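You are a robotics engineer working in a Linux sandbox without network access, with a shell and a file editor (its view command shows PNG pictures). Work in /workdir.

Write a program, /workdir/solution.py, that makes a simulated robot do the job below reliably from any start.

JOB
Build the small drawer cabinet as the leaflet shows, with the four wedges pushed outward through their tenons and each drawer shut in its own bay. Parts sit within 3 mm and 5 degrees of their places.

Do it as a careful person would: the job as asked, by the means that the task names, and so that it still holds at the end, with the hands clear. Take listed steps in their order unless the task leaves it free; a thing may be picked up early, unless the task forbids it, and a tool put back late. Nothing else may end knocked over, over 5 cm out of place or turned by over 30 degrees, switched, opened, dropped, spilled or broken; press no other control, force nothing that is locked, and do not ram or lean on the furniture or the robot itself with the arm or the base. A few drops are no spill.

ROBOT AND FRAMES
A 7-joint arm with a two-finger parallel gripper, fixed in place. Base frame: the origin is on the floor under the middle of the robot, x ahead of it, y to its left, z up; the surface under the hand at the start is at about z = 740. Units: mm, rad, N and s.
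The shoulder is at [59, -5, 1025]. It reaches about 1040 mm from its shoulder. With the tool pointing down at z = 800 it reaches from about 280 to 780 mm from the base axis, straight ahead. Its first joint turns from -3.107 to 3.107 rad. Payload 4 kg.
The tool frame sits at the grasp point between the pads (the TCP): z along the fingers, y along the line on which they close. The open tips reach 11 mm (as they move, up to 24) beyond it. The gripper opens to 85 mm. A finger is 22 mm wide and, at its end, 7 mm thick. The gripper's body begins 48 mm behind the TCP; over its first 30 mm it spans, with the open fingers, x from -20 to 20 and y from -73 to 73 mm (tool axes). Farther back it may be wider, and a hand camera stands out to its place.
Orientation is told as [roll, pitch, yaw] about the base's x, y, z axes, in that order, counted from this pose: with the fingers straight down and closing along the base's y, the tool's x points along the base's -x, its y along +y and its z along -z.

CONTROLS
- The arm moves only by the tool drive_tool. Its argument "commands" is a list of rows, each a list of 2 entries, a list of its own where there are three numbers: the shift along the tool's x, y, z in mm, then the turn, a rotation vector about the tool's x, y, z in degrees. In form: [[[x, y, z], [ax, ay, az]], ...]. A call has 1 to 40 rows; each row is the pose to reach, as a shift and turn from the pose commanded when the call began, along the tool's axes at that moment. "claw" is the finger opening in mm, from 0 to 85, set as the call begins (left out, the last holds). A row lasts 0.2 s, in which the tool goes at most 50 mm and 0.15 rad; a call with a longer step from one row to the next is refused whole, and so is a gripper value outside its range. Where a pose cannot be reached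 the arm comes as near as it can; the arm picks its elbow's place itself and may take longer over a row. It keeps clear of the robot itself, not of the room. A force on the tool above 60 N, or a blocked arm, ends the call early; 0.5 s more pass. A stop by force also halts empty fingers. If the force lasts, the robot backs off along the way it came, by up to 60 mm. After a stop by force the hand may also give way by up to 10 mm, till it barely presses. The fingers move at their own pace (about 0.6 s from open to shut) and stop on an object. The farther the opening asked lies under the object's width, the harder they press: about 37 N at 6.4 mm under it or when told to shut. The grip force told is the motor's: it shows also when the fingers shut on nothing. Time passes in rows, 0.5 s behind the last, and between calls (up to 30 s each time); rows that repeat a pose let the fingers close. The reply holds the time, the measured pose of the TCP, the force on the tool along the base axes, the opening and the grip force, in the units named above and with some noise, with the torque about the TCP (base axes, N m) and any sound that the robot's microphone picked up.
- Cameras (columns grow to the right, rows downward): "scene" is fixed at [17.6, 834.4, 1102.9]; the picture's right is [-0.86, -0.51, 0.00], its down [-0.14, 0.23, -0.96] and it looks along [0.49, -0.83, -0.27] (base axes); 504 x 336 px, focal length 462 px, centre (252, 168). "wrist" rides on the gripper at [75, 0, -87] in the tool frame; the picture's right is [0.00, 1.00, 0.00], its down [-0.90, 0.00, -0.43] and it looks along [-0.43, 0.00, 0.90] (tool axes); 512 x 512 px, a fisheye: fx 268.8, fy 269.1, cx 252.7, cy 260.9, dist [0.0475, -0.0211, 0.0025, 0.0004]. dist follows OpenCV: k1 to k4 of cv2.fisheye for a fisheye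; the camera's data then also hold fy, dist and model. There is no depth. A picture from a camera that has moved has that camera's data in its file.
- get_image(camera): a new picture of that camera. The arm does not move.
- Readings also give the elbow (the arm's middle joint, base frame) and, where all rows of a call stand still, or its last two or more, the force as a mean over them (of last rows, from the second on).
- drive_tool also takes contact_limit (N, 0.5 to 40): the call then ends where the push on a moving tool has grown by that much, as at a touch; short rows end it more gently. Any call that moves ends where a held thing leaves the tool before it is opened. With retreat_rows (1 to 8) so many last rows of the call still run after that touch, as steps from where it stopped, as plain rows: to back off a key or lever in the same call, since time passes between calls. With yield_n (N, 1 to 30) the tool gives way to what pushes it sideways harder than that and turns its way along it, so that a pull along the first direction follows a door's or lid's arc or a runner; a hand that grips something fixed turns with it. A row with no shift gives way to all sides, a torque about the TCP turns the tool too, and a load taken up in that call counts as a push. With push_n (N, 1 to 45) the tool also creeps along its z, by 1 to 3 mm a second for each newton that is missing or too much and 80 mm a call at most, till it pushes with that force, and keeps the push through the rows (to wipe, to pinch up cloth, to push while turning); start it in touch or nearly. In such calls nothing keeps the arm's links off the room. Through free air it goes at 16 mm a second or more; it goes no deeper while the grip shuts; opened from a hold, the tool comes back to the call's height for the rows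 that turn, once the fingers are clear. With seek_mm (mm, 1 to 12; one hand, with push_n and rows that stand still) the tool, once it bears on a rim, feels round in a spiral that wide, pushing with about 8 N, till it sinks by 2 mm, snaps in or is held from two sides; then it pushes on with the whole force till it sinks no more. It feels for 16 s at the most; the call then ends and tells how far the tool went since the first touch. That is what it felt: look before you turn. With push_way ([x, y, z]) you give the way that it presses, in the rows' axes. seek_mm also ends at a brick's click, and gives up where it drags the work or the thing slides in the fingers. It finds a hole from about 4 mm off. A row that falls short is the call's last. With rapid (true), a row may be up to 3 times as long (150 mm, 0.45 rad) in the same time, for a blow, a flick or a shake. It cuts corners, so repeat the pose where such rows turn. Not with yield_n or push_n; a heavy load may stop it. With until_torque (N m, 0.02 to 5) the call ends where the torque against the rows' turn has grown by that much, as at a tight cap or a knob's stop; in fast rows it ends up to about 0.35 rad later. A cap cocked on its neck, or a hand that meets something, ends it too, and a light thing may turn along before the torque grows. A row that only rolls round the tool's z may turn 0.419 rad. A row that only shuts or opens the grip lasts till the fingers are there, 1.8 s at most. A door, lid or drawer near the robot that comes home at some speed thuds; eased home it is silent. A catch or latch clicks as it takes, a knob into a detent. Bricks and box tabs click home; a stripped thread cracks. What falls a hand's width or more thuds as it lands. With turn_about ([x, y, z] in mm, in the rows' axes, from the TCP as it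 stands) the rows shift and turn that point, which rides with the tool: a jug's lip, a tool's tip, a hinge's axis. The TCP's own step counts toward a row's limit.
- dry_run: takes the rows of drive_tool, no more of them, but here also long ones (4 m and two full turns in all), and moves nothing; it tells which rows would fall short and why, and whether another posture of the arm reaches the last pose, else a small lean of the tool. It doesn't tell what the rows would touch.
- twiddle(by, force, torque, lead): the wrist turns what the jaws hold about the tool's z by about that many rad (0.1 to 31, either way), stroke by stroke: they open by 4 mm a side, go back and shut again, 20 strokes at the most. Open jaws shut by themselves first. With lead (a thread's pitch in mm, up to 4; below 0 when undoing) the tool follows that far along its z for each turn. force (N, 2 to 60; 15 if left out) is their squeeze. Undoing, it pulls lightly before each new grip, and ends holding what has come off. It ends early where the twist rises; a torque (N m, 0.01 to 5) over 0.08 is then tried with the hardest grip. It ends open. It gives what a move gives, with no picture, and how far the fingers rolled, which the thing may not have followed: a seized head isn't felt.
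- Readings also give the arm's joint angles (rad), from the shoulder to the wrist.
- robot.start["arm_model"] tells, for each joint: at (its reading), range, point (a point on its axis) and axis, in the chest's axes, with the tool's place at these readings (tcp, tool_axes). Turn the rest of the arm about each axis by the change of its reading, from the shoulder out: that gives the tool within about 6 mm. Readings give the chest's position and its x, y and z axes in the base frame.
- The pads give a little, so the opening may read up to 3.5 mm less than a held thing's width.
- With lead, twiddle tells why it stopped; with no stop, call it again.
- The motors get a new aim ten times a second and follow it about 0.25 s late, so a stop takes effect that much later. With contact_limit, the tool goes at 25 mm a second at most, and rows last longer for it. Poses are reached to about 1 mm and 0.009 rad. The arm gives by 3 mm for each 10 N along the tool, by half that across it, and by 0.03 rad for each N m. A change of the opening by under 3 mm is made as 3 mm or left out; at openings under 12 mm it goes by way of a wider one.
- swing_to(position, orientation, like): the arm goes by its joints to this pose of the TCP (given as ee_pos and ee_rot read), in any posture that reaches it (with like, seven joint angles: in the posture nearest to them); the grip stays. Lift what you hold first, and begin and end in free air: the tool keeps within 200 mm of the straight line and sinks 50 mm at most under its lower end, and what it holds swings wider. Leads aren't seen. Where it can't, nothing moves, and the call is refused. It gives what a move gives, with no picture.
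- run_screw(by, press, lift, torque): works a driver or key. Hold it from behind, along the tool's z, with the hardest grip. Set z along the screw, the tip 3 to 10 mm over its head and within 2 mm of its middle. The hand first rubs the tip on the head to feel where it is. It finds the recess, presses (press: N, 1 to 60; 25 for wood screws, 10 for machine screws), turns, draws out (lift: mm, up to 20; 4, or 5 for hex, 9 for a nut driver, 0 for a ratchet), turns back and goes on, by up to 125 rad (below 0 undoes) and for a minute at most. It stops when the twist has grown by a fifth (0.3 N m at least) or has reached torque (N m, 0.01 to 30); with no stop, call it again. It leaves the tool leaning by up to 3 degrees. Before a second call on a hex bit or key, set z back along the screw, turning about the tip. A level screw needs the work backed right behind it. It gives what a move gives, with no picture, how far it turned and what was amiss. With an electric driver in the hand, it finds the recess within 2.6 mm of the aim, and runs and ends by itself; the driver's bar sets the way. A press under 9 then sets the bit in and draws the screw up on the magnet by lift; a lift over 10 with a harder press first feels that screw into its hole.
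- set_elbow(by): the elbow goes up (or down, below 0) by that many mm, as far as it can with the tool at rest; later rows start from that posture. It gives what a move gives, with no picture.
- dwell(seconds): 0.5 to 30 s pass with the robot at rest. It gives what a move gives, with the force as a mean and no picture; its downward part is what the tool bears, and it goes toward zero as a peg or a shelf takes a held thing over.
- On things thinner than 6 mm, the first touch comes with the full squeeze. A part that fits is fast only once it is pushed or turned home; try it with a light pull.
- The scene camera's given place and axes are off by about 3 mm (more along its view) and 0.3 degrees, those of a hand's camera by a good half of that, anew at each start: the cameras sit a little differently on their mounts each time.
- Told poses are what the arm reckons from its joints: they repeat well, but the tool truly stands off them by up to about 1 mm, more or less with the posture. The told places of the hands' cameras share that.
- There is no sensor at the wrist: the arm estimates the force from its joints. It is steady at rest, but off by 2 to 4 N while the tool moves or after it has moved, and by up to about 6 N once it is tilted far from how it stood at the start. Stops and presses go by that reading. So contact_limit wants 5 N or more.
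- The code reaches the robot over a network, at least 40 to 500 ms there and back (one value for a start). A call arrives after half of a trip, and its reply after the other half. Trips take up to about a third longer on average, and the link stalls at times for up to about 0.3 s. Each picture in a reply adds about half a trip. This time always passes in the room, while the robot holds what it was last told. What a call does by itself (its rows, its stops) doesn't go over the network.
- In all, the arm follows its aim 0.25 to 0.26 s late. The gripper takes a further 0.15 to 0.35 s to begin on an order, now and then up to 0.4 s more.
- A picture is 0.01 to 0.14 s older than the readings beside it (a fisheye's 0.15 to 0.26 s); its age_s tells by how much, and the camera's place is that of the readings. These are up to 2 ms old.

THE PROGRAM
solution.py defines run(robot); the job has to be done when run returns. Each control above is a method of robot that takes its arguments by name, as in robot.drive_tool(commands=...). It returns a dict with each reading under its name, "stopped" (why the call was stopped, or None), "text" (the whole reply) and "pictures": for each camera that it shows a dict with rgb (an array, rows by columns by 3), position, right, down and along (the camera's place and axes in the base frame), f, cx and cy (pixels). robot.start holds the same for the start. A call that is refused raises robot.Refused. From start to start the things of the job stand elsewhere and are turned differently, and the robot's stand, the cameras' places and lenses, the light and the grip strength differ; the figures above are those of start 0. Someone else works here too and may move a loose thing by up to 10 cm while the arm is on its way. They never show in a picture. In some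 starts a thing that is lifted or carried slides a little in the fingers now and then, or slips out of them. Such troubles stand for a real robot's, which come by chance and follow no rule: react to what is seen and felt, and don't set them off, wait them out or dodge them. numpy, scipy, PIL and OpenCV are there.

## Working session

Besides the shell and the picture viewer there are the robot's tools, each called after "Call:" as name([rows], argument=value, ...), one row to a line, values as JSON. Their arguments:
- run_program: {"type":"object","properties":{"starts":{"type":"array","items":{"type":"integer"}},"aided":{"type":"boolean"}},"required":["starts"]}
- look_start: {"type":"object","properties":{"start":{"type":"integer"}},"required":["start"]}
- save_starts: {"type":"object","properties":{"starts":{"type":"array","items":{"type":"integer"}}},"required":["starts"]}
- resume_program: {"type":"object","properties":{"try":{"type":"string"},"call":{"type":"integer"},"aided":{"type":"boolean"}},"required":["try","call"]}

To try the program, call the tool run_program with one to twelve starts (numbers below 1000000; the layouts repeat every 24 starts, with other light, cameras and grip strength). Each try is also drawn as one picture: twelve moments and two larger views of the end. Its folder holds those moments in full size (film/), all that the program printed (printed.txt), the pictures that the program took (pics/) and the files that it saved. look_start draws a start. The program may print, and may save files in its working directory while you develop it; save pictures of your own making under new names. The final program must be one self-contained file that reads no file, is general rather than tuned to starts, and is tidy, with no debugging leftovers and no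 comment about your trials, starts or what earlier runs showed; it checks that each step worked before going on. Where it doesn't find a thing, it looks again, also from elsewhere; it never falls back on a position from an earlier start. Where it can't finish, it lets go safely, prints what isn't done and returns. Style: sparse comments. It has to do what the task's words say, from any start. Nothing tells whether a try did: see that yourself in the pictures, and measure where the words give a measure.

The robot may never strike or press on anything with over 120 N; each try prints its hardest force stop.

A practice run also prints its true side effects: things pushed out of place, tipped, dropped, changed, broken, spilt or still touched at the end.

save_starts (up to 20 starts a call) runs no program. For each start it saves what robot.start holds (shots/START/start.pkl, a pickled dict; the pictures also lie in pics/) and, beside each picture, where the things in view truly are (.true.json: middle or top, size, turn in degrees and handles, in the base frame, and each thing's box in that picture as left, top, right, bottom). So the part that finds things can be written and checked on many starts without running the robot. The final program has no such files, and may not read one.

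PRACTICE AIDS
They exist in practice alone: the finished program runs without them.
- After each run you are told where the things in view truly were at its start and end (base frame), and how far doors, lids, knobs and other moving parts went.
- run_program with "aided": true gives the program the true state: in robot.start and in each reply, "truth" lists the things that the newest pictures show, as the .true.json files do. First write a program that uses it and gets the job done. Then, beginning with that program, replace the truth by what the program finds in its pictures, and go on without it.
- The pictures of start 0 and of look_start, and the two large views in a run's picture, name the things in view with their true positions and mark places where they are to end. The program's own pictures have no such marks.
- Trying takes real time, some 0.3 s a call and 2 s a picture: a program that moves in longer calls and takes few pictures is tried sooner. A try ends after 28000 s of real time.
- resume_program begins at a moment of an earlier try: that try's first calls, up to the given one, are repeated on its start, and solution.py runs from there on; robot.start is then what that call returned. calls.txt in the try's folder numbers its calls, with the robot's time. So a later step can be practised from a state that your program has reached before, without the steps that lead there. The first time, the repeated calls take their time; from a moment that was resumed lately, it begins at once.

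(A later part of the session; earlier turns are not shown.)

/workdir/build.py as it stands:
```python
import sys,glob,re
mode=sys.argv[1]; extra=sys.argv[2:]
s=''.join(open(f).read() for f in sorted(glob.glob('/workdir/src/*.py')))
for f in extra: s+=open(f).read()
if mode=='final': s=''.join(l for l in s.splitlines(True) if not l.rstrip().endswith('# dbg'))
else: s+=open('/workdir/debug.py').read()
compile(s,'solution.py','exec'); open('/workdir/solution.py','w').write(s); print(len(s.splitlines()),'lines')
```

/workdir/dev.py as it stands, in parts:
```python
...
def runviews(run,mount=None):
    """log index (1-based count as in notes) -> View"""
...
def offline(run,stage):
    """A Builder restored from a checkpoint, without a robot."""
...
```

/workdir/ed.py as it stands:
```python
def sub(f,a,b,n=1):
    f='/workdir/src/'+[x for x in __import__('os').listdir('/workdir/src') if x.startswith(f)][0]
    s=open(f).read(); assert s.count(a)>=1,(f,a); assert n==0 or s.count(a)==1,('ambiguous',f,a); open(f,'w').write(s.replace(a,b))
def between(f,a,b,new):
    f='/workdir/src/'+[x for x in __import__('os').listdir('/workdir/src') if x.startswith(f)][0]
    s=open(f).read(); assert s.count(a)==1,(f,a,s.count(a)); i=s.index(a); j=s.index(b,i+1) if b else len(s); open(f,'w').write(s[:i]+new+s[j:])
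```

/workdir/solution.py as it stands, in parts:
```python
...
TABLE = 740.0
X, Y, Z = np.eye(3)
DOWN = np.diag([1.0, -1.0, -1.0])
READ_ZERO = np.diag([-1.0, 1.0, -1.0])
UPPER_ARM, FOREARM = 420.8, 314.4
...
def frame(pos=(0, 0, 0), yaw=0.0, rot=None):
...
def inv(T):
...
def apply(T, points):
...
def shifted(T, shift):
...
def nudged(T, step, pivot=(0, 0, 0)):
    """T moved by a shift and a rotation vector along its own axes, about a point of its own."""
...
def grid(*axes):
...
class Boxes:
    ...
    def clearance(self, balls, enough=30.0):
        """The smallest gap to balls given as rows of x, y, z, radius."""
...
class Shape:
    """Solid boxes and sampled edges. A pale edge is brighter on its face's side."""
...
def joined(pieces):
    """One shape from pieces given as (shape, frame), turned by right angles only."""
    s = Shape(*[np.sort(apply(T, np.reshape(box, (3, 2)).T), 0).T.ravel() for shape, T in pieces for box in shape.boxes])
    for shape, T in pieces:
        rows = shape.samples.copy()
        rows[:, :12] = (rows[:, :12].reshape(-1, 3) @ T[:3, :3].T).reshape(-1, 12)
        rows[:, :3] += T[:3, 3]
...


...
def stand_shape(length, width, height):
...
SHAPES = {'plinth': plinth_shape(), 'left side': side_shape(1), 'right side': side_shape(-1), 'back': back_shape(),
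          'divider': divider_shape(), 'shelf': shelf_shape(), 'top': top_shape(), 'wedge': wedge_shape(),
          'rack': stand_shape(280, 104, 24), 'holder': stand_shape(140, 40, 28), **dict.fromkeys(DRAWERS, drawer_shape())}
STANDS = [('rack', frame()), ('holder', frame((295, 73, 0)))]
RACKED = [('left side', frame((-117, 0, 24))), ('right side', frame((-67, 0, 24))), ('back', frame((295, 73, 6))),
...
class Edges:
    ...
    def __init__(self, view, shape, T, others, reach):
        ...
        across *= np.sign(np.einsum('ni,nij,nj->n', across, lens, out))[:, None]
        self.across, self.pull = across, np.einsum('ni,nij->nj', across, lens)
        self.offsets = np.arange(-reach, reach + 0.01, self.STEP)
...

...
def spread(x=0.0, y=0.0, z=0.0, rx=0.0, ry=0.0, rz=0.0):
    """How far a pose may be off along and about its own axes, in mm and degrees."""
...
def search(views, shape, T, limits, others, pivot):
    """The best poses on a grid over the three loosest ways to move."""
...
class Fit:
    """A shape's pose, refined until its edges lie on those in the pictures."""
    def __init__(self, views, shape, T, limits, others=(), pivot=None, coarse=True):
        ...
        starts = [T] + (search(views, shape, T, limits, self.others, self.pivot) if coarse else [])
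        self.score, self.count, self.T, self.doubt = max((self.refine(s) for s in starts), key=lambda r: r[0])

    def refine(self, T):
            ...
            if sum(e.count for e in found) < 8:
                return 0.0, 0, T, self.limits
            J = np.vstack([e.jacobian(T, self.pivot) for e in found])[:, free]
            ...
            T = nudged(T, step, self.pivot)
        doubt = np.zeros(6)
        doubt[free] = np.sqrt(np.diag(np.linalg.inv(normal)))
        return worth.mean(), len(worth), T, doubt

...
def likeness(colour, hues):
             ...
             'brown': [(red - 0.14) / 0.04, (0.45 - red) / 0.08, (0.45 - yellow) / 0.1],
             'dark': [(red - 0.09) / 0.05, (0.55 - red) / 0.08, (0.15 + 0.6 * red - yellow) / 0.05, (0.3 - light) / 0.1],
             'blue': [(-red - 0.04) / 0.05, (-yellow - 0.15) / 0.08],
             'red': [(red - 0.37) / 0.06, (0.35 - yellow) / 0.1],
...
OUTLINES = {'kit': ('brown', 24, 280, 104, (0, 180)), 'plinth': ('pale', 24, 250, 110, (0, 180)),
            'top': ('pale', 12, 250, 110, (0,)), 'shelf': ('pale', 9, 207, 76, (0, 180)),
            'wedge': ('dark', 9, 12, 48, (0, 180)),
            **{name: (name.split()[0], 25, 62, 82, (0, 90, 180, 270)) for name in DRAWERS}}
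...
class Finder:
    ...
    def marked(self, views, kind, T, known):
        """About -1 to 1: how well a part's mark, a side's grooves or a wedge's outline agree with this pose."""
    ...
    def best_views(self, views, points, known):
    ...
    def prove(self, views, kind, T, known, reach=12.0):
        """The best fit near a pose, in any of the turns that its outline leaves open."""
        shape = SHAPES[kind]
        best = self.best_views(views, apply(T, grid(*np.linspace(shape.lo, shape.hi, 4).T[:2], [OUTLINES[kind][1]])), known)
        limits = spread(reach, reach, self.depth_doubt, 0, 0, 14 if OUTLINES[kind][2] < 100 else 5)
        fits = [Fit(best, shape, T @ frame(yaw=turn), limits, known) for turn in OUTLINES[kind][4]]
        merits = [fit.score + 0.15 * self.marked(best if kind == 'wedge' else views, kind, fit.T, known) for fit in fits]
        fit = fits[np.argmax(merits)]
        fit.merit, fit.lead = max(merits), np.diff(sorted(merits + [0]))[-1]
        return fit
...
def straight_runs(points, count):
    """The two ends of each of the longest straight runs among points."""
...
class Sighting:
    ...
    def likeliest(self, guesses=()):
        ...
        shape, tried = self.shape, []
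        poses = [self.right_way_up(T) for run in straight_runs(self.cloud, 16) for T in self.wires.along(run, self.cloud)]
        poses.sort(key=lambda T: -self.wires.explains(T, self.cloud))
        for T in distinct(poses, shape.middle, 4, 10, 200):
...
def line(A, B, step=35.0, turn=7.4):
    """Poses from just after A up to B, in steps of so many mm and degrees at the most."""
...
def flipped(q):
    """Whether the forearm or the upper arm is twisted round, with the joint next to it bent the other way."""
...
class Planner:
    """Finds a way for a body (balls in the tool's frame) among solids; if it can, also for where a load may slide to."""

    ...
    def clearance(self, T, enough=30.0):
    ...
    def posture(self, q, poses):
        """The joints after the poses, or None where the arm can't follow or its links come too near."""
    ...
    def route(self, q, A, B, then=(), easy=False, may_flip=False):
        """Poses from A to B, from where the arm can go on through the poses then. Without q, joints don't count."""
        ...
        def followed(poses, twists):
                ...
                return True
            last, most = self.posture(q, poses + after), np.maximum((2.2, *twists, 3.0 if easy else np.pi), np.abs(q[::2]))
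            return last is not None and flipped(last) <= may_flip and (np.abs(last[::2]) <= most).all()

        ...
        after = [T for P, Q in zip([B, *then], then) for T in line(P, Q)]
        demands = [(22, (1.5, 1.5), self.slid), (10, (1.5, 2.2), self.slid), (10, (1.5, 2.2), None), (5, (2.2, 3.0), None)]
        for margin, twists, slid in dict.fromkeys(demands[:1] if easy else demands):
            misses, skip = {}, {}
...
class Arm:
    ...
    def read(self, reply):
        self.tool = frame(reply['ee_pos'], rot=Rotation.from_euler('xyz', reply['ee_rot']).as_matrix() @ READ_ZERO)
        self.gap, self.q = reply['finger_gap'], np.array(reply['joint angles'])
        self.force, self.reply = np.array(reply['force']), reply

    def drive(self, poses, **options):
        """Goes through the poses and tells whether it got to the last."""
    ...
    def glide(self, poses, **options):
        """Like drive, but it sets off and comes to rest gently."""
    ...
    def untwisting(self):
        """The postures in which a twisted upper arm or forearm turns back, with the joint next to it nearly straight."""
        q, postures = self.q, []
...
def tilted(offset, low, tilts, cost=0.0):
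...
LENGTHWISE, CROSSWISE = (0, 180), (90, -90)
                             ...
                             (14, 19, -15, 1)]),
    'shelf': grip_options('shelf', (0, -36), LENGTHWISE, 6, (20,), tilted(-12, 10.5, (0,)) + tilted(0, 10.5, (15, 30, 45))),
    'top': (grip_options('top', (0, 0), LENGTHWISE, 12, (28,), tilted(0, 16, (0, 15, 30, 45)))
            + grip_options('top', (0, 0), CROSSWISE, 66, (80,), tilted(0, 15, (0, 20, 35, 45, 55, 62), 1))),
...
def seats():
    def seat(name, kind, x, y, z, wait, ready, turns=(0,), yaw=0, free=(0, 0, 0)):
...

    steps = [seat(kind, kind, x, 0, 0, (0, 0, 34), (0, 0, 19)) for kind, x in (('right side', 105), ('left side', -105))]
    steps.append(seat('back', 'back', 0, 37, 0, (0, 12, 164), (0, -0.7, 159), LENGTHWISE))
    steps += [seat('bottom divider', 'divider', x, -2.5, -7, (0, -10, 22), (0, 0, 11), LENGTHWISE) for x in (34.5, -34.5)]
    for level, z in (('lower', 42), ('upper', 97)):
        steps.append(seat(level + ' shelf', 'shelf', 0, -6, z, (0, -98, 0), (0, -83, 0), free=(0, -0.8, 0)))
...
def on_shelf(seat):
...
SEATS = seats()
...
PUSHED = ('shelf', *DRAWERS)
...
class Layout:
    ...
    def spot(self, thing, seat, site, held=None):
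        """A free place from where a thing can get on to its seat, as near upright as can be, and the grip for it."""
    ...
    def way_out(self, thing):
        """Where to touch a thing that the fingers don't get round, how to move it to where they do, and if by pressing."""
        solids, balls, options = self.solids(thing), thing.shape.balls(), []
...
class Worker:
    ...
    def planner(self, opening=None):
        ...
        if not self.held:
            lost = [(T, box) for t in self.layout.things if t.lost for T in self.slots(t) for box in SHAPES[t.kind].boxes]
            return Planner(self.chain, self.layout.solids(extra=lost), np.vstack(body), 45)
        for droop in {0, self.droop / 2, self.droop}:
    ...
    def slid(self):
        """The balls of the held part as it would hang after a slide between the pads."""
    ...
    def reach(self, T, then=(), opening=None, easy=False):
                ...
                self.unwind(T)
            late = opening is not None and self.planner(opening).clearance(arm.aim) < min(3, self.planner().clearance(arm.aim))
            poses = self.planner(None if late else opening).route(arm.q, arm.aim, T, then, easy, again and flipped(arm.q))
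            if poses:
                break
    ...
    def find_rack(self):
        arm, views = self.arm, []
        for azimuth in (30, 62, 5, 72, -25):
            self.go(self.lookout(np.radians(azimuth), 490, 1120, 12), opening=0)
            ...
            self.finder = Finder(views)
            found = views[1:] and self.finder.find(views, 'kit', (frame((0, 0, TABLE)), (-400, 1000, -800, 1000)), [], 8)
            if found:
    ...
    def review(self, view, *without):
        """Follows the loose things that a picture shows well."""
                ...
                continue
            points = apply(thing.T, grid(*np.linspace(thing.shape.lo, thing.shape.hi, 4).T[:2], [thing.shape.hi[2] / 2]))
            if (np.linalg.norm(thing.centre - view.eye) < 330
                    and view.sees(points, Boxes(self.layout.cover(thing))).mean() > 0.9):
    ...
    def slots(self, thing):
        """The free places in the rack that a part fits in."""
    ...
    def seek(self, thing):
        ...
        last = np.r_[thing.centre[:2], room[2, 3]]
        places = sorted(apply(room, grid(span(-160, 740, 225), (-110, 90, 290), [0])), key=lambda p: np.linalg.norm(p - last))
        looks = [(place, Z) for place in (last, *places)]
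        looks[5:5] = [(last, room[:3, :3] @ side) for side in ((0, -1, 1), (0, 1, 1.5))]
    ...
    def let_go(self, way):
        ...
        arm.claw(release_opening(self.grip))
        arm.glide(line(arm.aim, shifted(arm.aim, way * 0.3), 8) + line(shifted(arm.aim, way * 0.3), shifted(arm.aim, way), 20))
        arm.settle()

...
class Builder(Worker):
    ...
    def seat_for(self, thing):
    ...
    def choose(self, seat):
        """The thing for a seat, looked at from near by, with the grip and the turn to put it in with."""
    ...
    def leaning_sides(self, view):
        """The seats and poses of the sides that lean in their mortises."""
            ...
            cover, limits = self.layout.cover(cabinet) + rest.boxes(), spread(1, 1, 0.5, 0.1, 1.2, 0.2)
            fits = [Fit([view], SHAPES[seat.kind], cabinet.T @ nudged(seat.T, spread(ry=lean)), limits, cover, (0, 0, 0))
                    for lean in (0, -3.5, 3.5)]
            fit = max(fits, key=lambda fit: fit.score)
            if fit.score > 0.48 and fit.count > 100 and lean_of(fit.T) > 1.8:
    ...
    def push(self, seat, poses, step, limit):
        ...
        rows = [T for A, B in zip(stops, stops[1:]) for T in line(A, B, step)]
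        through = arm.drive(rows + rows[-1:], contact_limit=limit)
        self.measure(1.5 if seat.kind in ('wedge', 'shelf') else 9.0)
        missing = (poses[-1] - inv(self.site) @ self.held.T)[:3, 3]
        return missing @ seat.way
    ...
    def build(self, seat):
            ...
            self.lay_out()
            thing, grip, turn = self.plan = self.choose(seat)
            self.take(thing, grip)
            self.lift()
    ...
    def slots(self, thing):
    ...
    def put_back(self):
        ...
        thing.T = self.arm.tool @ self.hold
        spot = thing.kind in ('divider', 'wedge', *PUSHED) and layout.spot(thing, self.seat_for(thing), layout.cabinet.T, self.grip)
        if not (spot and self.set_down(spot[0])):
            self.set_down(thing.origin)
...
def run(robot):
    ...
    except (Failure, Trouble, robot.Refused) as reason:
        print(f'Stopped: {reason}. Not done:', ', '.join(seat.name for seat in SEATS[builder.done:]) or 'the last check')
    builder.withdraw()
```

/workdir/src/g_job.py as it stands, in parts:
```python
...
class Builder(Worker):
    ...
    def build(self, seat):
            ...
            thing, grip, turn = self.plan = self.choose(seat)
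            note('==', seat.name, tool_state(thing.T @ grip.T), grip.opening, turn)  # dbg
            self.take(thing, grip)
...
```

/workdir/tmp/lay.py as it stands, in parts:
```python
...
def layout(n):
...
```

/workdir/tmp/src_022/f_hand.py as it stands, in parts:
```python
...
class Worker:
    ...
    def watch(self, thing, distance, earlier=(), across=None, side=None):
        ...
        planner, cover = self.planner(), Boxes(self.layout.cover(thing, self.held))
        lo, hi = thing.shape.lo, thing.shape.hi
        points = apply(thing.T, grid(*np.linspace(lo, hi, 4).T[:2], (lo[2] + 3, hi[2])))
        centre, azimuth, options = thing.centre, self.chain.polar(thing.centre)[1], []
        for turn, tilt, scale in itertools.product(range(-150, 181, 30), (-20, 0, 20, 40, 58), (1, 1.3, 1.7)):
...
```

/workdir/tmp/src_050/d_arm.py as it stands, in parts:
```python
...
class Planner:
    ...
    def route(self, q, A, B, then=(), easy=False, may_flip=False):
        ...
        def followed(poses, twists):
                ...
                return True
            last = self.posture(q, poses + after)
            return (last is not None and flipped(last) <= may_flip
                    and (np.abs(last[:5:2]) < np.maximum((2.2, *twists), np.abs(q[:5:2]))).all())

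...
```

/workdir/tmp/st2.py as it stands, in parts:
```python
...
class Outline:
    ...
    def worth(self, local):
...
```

```bash
cd /workdir && ./r - <<'E'
from ed import *
sub('a', "DOWN = np.diag([1.0, -1.0, -1.0])\n", "")
sub('a', """    s = Shape(*[np.sort(apply(T, np.reshape(box, (3, 2)).T), 0).T.ravel() for shape, T in pieces for box in shape.boxes])
""", """    s = Shape(*[np.sort(apply(T, np.reshape(box, (3, 2)).T), 0).T.ravel()
                for shape, T in pieces for box in shape.boxes])
""")
sub('a', "stand_shape(140, 40, 28), **dict", "stand_shape(140, 40, 28),\n          **dict")
sub('b', "self.across, self.pull = across, np.einsum(", "self.pull = np.einsum(")
sub('b', "self.score, self.count, self.T, self.doubt = max(", "self.score, self.count, self.T = max(")
sub('b', "return 0.0, 0, T, self.limits", "return 0.0, 0, T")
sub('b', """        doubt = np.zeros(6)
        doubt[free] = np.sqrt(np.diag(np.linalg.inv(normal)))
        return worth.mean(), len(worth), T, doubt""", """        return worth.mean(), len(worth), T""")
sub('c', "(0.15 + 0.6 * red - yellow) / 0.05, (0.3", "(0.15 + 0.6 * red - yellow) / 0.05,\n                      (0.3")
sub('c', """        best = self.best_views(views, apply(T, grid(*np.linspace(shape.lo, shape.hi, 4).T[:2], [OUTLINES[kind][1]])), known)
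""", """        points = apply(T, grid(*np.linspace(shape.lo, shape.hi, 4).T[:2], [OUTLINES[kind][1]]))
        best = self.best_views(views, points, known)
""")
sub('c', """        merits = [fit.score + 0.15 * self.marked(best if kind == 'wedge' else views, kind, fit.T, known) for fit in fits]
""", """        merits = [fit.score + 0.15 * self.marked(best if kind == 'wedge' else views, kind, fit.T, known)
                  for fit in fits]
""")
sub('c', """for run in straight_runs(self.cloud, 16) for T in self.wires""", """for run in straight_runs(self.cloud, 16)
                 for T in self.wires""")
sub('d', "Finds a way for a body (balls in the tool's frame) among solids; if it can, also for where a load may slide to.", "Finds a way among solids for a body (balls in the tool's frame); if it can, also for a load that has slid.")
sub('d', """            last, most = self.posture(q, poses + after), np.maximum((2.2, *twists, 3.0 if easy else np.pi), np.abs(q[::2]))
""", """            last = self.posture(q, poses + after)
            most = np.maximum((2.2, *twists, 3.0 if easy else np.pi), np.abs(q[::2]))
""")
sub('d', "(10, (1.5, 2.2), None), (5,", "(10, (1.5, 2.2), None),\n                   (5,")
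sub('d', "The postures in which a twisted upper arm or forearm turns back, with the joint next to it nearly straight.", "The postures in which a twisted upper arm or forearm turns back, with the next joint nearly straight.")
sub('d', """        self.gap, self.q = reply['finger_gap'], np.array(reply['joint angles'])
        self.force, self.reply = np.array(reply['force']), reply
""", """        self.gap, self.q, self.reply = reply['finger_gap'], np.array(reply['joint angles']), reply
        self.force = np.array(reply['force'])  # dbg
""")
sub('e', "LENGTHWISE, 6, (20,), tilted(-12", "LENGTHWISE, 6, (20,),\n                          tilted(-12")
sub('e', """(0, 0, 34), (0, 0, 19)) for kind""", """(0, 0, 34), (0, 0, 19))
             for kind""")
sub('e', """(0, 0, 11), LENGTHWISE) for x""", """(0, 0, 11), LENGTHWISE)
              for x""")
sub('e', "Where to touch a thing that the fingers don't get round, how to move it to where they do, and if by pressing.", "Where to touch a thing that the fingers don't get round, how to move it clear, and if by pressing on it.")
sub('f', """if t.lost for T in self.slots(t) for box""", """if t.lost
                    for T in self.slots(t) for box""")
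sub('f', """            late = opening is not None and self.planner(opening).clearance(arm.aim) < min(3, self.planner().clearance(arm.aim))
            poses = self.planner(None if late else opening).route(arm.q, arm.aim, T, then, easy, again and flipped(arm.q))
""", """            room = min(3, self.planner().clearance(arm.aim))
            late = opening is not None and self.planner(opening).clearance(arm.aim) < room
            planner = self.planner(None if late else opening)
            poses = planner.route(arm.q, arm.aim, T, then, easy, again and flipped(arm.q))
""")
sub('f', """        arm, views = self.arm, []
        for azimuth in (30, 62""", """        arm, views, area = self.arm, [], (frame((0, 0, TABLE)), (-400, 1000, -800, 1000))
        for azimuth in (30, 62""")
sub('f', "'kit', (frame((0, 0, TABLE)), (-400, 1000, -800, 1000)), [], 8)", "'kit', area, [], 8)")
sub('f', """            points = apply(thing.T, grid(*np.linspace(thing.shape.lo, thing.shape.hi, 4).T[:2], [thing.shape.hi[2] / 2]))
""", """            lo, hi = thing.shape.lo, thing.shape.hi
            points = apply(thing.T, grid(*np.linspace(lo, hi, 4).T[:2], [hi[2] / 2]))
""")
sub('f', "(-110, 90, 290), [0])), key=", "(-110, 90, 290), [0])),\n                        key=")
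sub('f', """        arm.glide(line(arm.aim, shifted(arm.aim, way * 0.3), 8) + line(shifted(arm.aim, way * 0.3), shifted(arm.aim, way), 20))
""", """        free = shifted(arm.aim, way * 0.3)
        arm.glide(line(arm.aim, free, 8) + line(free, shifted(arm.aim, way), 20))
""")
sub('g', """            fits = [Fit([view], SHAPES[seat.kind], cabinet.T @ nudged(seat.T, spread(ry=lean)), limits, cover, (0, 0, 0))
                    for lean in (0, -3.5, 3.5)]
""", """            starts = [cabinet.T @ nudged(seat.T, spread(ry=lean)) for lean in (0, -3.5, 3.5)]
            fits = [Fit([view], SHAPES[seat.kind], T, limits, cover, (0, 0, 0)) for T in starts]
""")
sub('g', """        spot = thing.kind in ('divider', 'wedge', *PUSHED) and layout.spot(thing, self.seat_for(thing), layout.cabinet.T, self.grip)
""", """        spot = (thing.kind in ('divider', 'wedge', *PUSHED)
                and layout.spot(thing, self.seat_for(thing), layout.cabinet.T, self.grip))
""")
sub('g', """        print(f'Stopped: {reason}. Not done:', ', '.join(seat.name for seat in SEATS[builder.done:]) or 'the last check')
""", """        left = ', '.join(seat.name for seat in SEATS[builder.done:])
        print(f'Stopped: {reason}. Not done: {left or "the last check"}')
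""")
sub('g', "        through = arm.drive(rows + rows[-1:], contact_limit=limit)\n", "        arm.drive(rows + rows[-1:], contact_limit=limit)\n        through = not arm.reply['stopped']  # dbg\n")
sub('g', """            thing, grip, turn = self.plan = self.choose(seat)
""", """            thing, grip, _ = self.plan = self.choose(seat)
""")
sub('g', "grip.opening, turn)  # dbg", "grip.opening, self.plan.turn)  # dbg")
E
python3 build.py final; awk 'length>120 {print FILENAME":"FNR": "$0}' solution.py; ./r - <<'E'
import ast,builtins,symtable
src=open('solution.py').read()
g={}; exec(compile(src,'s','exec'),g)
def walk(t):
    for s in t.get_symbols():
        if s.is_global() and s.is_referenced() and s.get_name() not in g and not hasattr(builtins,s.get_name()): print('undefined',t.get_name(),s.get_name())
    for c in t.get_children(): walk(c)
walk(symtable.symtable(src,'s','exec'))
E
./r - <<'E'
from dev import *
b=offline('050_start73',8)
vs=runviews('051_start73')
print(type(vs), len(vs))
v=vs[2] if not isinstance(vs,tuple) else vs[0][2]
f=Fit([v],b.layout.cabinet.shape,b.layout.cabinet.T,spread(10,10,0,0,0,3),[],(0,0,0)); print(f.score,f.count)
b.review(v)
r=b.finder.prove([vs[0] if not isinstance(vs,tuple) else vs[0][0]],'blue drawer',[t for t in b.layout.things if t.kind=='blue drawer'][0].T,[],4.0); print(r.score,r.merit)
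E
diff <(python3 - <<'E'
import glob
s=''.join(open(f).read() for f in sorted(glob.glob('/workdir/tmp/src_050/*.py')))
print(''.join(l for l in s.splitlines(True) if not l.rstrip().endswith('# dbg')),end='')
E
) solution.py | grep -c '^[<>]'
```

```text
2768 lines
undefined top x
undefined top kind
undefined top T
undefined top inward
undefined top rolls
undefined top name
undefined top base
undefined top headings
undefined top width
undefined top openings
undefined top options
undefined top grip
undefined top tilt
undefined top k
<class 'tuple'> 2
118
Traceback (most recent call last):
  File "<stdin>", line 5, in <module>
KeyError: 2
```

```bash
cd /workdir && ./r - <<'E'
from dev import *
b=offline('050_start73',8)
vs=runviews('051_start73')[0]
ks=sorted(vs); print(ks[:6])
v=vs[ks[2]]
f=Fit([v],b.layout.cabinet.shape,b.layout.cabinet.T,spread(10,10,0,0,0,3),[],(0,0,0)); print(f.score,f.count)
b.review(vs[ks[0]])
r=b.finder.prove([vs[ks[0]]],'blue drawer',[t for t in b.layout.things if t.kind=='blue drawer'][0].T,[],4.0); print(r.score,r.merit)
print(b.leaning_sides(vs[ks[-1]]))
E
diff <(python3 - <<'E'
import glob
s=''.join(open(f).read() for f in sorted(glob.glob('/workdir/tmp/src_050/*.py')))
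print(''.join(l for l in s.splitlines(True) if not l.rstrip().endswith('# dbg')),end='')
E
) solution.py | grep '^>' ; cp solution.py tmp/final_052.py; cp -r src tmp/src_052
```

```text
[4, 6, 11, 13, 16, 19]
0.559660700449391 919
follow blue drawer 0.7 204 [-0.87  1.9   0.    0.    0.    0.31] 
follow wedge 0.78 72 [ 2.04  0.66  0.    0.    0.   -0.33] 
0.6825859292888322 0.6825859292888322
[]
>     s = Shape(*[np.sort(apply(T, np.reshape(box, (3, 2)).T), 0).T.ravel()
>                 for shape, T in pieces for box in shape.boxes])
>           'rack': stand_shape(280, 104, 24), 'holder': stand_shape(140, 40, 28),
>           **dict.fromkeys(DRAWERS, drawer_shape())}
>         self.pull = np.einsum('ni,nij->nj', across, lens)
>         self.score, self.count, self.T = max((self.refine(s) for s in starts), key=lambda r: r[0])
>                 return 0.0, 0, T
>         return worth.mean(), len(worth), T
>              'dark': [(red - 0.09) / 0.05, (0.55 - red) / 0.08, (0.15 + 0.6 * red - yellow) / 0.05,
>                       (0.3 - light) / 0.1],
>         points = apply(T, grid(*np.linspace(shape.lo, shape.hi, 4).T[:2], [OUTLINES[kind][1]]))
>         best = self.best_views(views, points, known)
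>         merits = [fit.score + 0.15 * self.marked(best if kind == 'wedge' else views, kind, fit.T, known)
>                   for fit in fits]
>         poses = [self.right_way_up(T) for run in straight_runs(self.cloud, 16)
>                  for T in self.wires.along(run, self.cloud)]
>         before, low, high = q, np.minimum(self.range[:, 0], q), np.maximum(self.range[:, 1], q)
>                 fine = (q >= low).all() and (q <= high).all()
>             if not low[6] < q[6] + step[6] < high[6]:
>     """Finds a way among solids for a body (balls in the tool's frame); if it can, also for a load that has slid."""
>             most = np.maximum((2.2, *twists, 3.0 if easy else np.pi), np.abs(q[::2]))
>             return last is not None and flipped(last) <= may_flip and (np.abs(last[::2]) <= most).all()
>         demands = [(22, (1.5, 1.5), self.slid), (10, (1.5, 2.2), self.slid), (10, (1.5, 2.2), None),
>                    (5, (2.2, 3.0), None)]
>         self.gap, self.q, self.reply = reply['finger_gap'], np.array(reply['joint angles']), reply
>         """The postures in which a twisted upper arm or forearm turns back, with the next joint nearly straight."""
>             postures += [(q + straight) / 2, straight, np.r_[straight[:4], 0, 0.25, np.clip(q[4] + q[6], -2.9, 2.9)]]
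>     'shelf': grip_options('shelf', (0, -36), LENGTHWISE, 6, (20,),
>                           tilted(-12, 10.5, (0,)) + tilted(0, 10.5, (15, 30, 45))),
>     steps = [seat(kind, kind, x, 0, 0, (0, 0, 34), (0, 0, 19))
>              for kind, x in (('right side', 105), ('left side', -105))]
>     steps += [seat('bottom divider', 'divider', x, -2.5, -7, (0, -10, 22), (0, 0, 11), LENGTHWISE)
>               for x in (34.5, -34.5)]
> def on_shelf(seat):
>     return seat.kind == 'divider' and seat.T[2, 3] > 24
> 
> 
>         """Where to touch a thing that the fingers don't get round, how to move it clear, and if by pressing on it."""
>             lost = [(T, box) for t in self.layout.things if t.lost
>                     for T in self.slots(t) for box in SHAPES[t.kind].boxes]
>             room = min(3, self.planner().clearance(arm.aim))
>             late = opening is not None and self.planner(opening).clearance(arm.aim) < room
>             planner = self.planner(None if late else opening)
>             poses = planner.route(arm.q, arm.aim, T, then, easy, again and flipped(arm.q))
>         arm, views, area = self.arm, [], (frame((0, 0, TABLE)), (-400, 1000, -800, 1000))
>             found = views[1:] and self.finder.find(views, 'kit', area, [], 8)
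>             lo, hi = thing.shape.lo, thing.shape.hi
>             points = apply(thing.T, grid(*np.linspace(lo, hi, 4).T[:2], [hi[2] / 2]))
>         places = sorted(apply(room, grid(span(-160, 740, 225), (-110, 90, 290), [0])),
>                         key=lambda p: np.linalg.norm(p - last))
>         free = shifted(arm.aim, way * 0.3)
>         arm.glide(line(arm.aim, free, 8) + line(free, shifted(arm.aim, way), 20))
>             starts = [cabinet.T @ nudged(seat.T, spread(ry=lean)) for lean in (0, -3.5, 3.5)]
>             fits = [Fit([view], SHAPES[seat.kind], T, limits, cover, (0, 0, 0)) for T in starts]
>         arm.drive(rows + rows[-1:], contact_limit=limit)
>     def probe(self, seat):
>         """Like feel, on a shelf that would be dragged along: the part is lifted to try it to each side."""
>         for x in (0.9, -0.9, 1.8, -1.8, 0):
>             self.arm.move(shifted(self.arm.aim, 6.5 * Z), 4)
>             self.arm.settle()
>             height = (inv(self.site) @ self.arm.aim @ self.hold - seat.T)[2, 3]
>             short = self.push(seat, [shifted(seat.T, (x, 0, z)) for z in (height, -1.2)], 2.0, 8.0) - 1.2
>             if short < 1.8:
>                 break
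>         return short
> 
>         search = self.probe if on_shelf(seat) else self.feel
>         self.hitched = seat.kind == 'divider' and short > 3 and search(seat) > 2
>             thing, grip, _ = self.plan = self.choose(seat)
>         spot = (thing.kind in ('divider', 'wedge', *PUSHED)
>                 and layout.spot(thing, self.seat_for(thing), layout.cabinet.T, self.grip))
>             if on_shelf(seat) and not self.stands(seat):
>         left = ', '.join(seat.name for seat in SEATS[builder.done:])
>         print(f'Stopped: {reason}. Not done: {left or "the last check"}')
```

```bash
cd /workdir && ./r - <<'E'
from ed import *
sub('g', """        search = self.probe if on_shelf(seat) else self.feel
        self.hitched = seat.kind == 'divider' and short > 3 and search(seat) > 2
""", """        grope = self.probe if on_shelf(seat) else self.feel
        self.hitched = seat.kind == 'divider' and short > 3 and grope(seat) > 2
""")
E
python3 build.py final; cp solution.py tmp/final_052.py; rm -rf tmp/src_052; cp -r src tmp/src_052; df -h . | tail -1
```

```text
2768 lines
/dev/vda        252G   10G   72G  13% /
```

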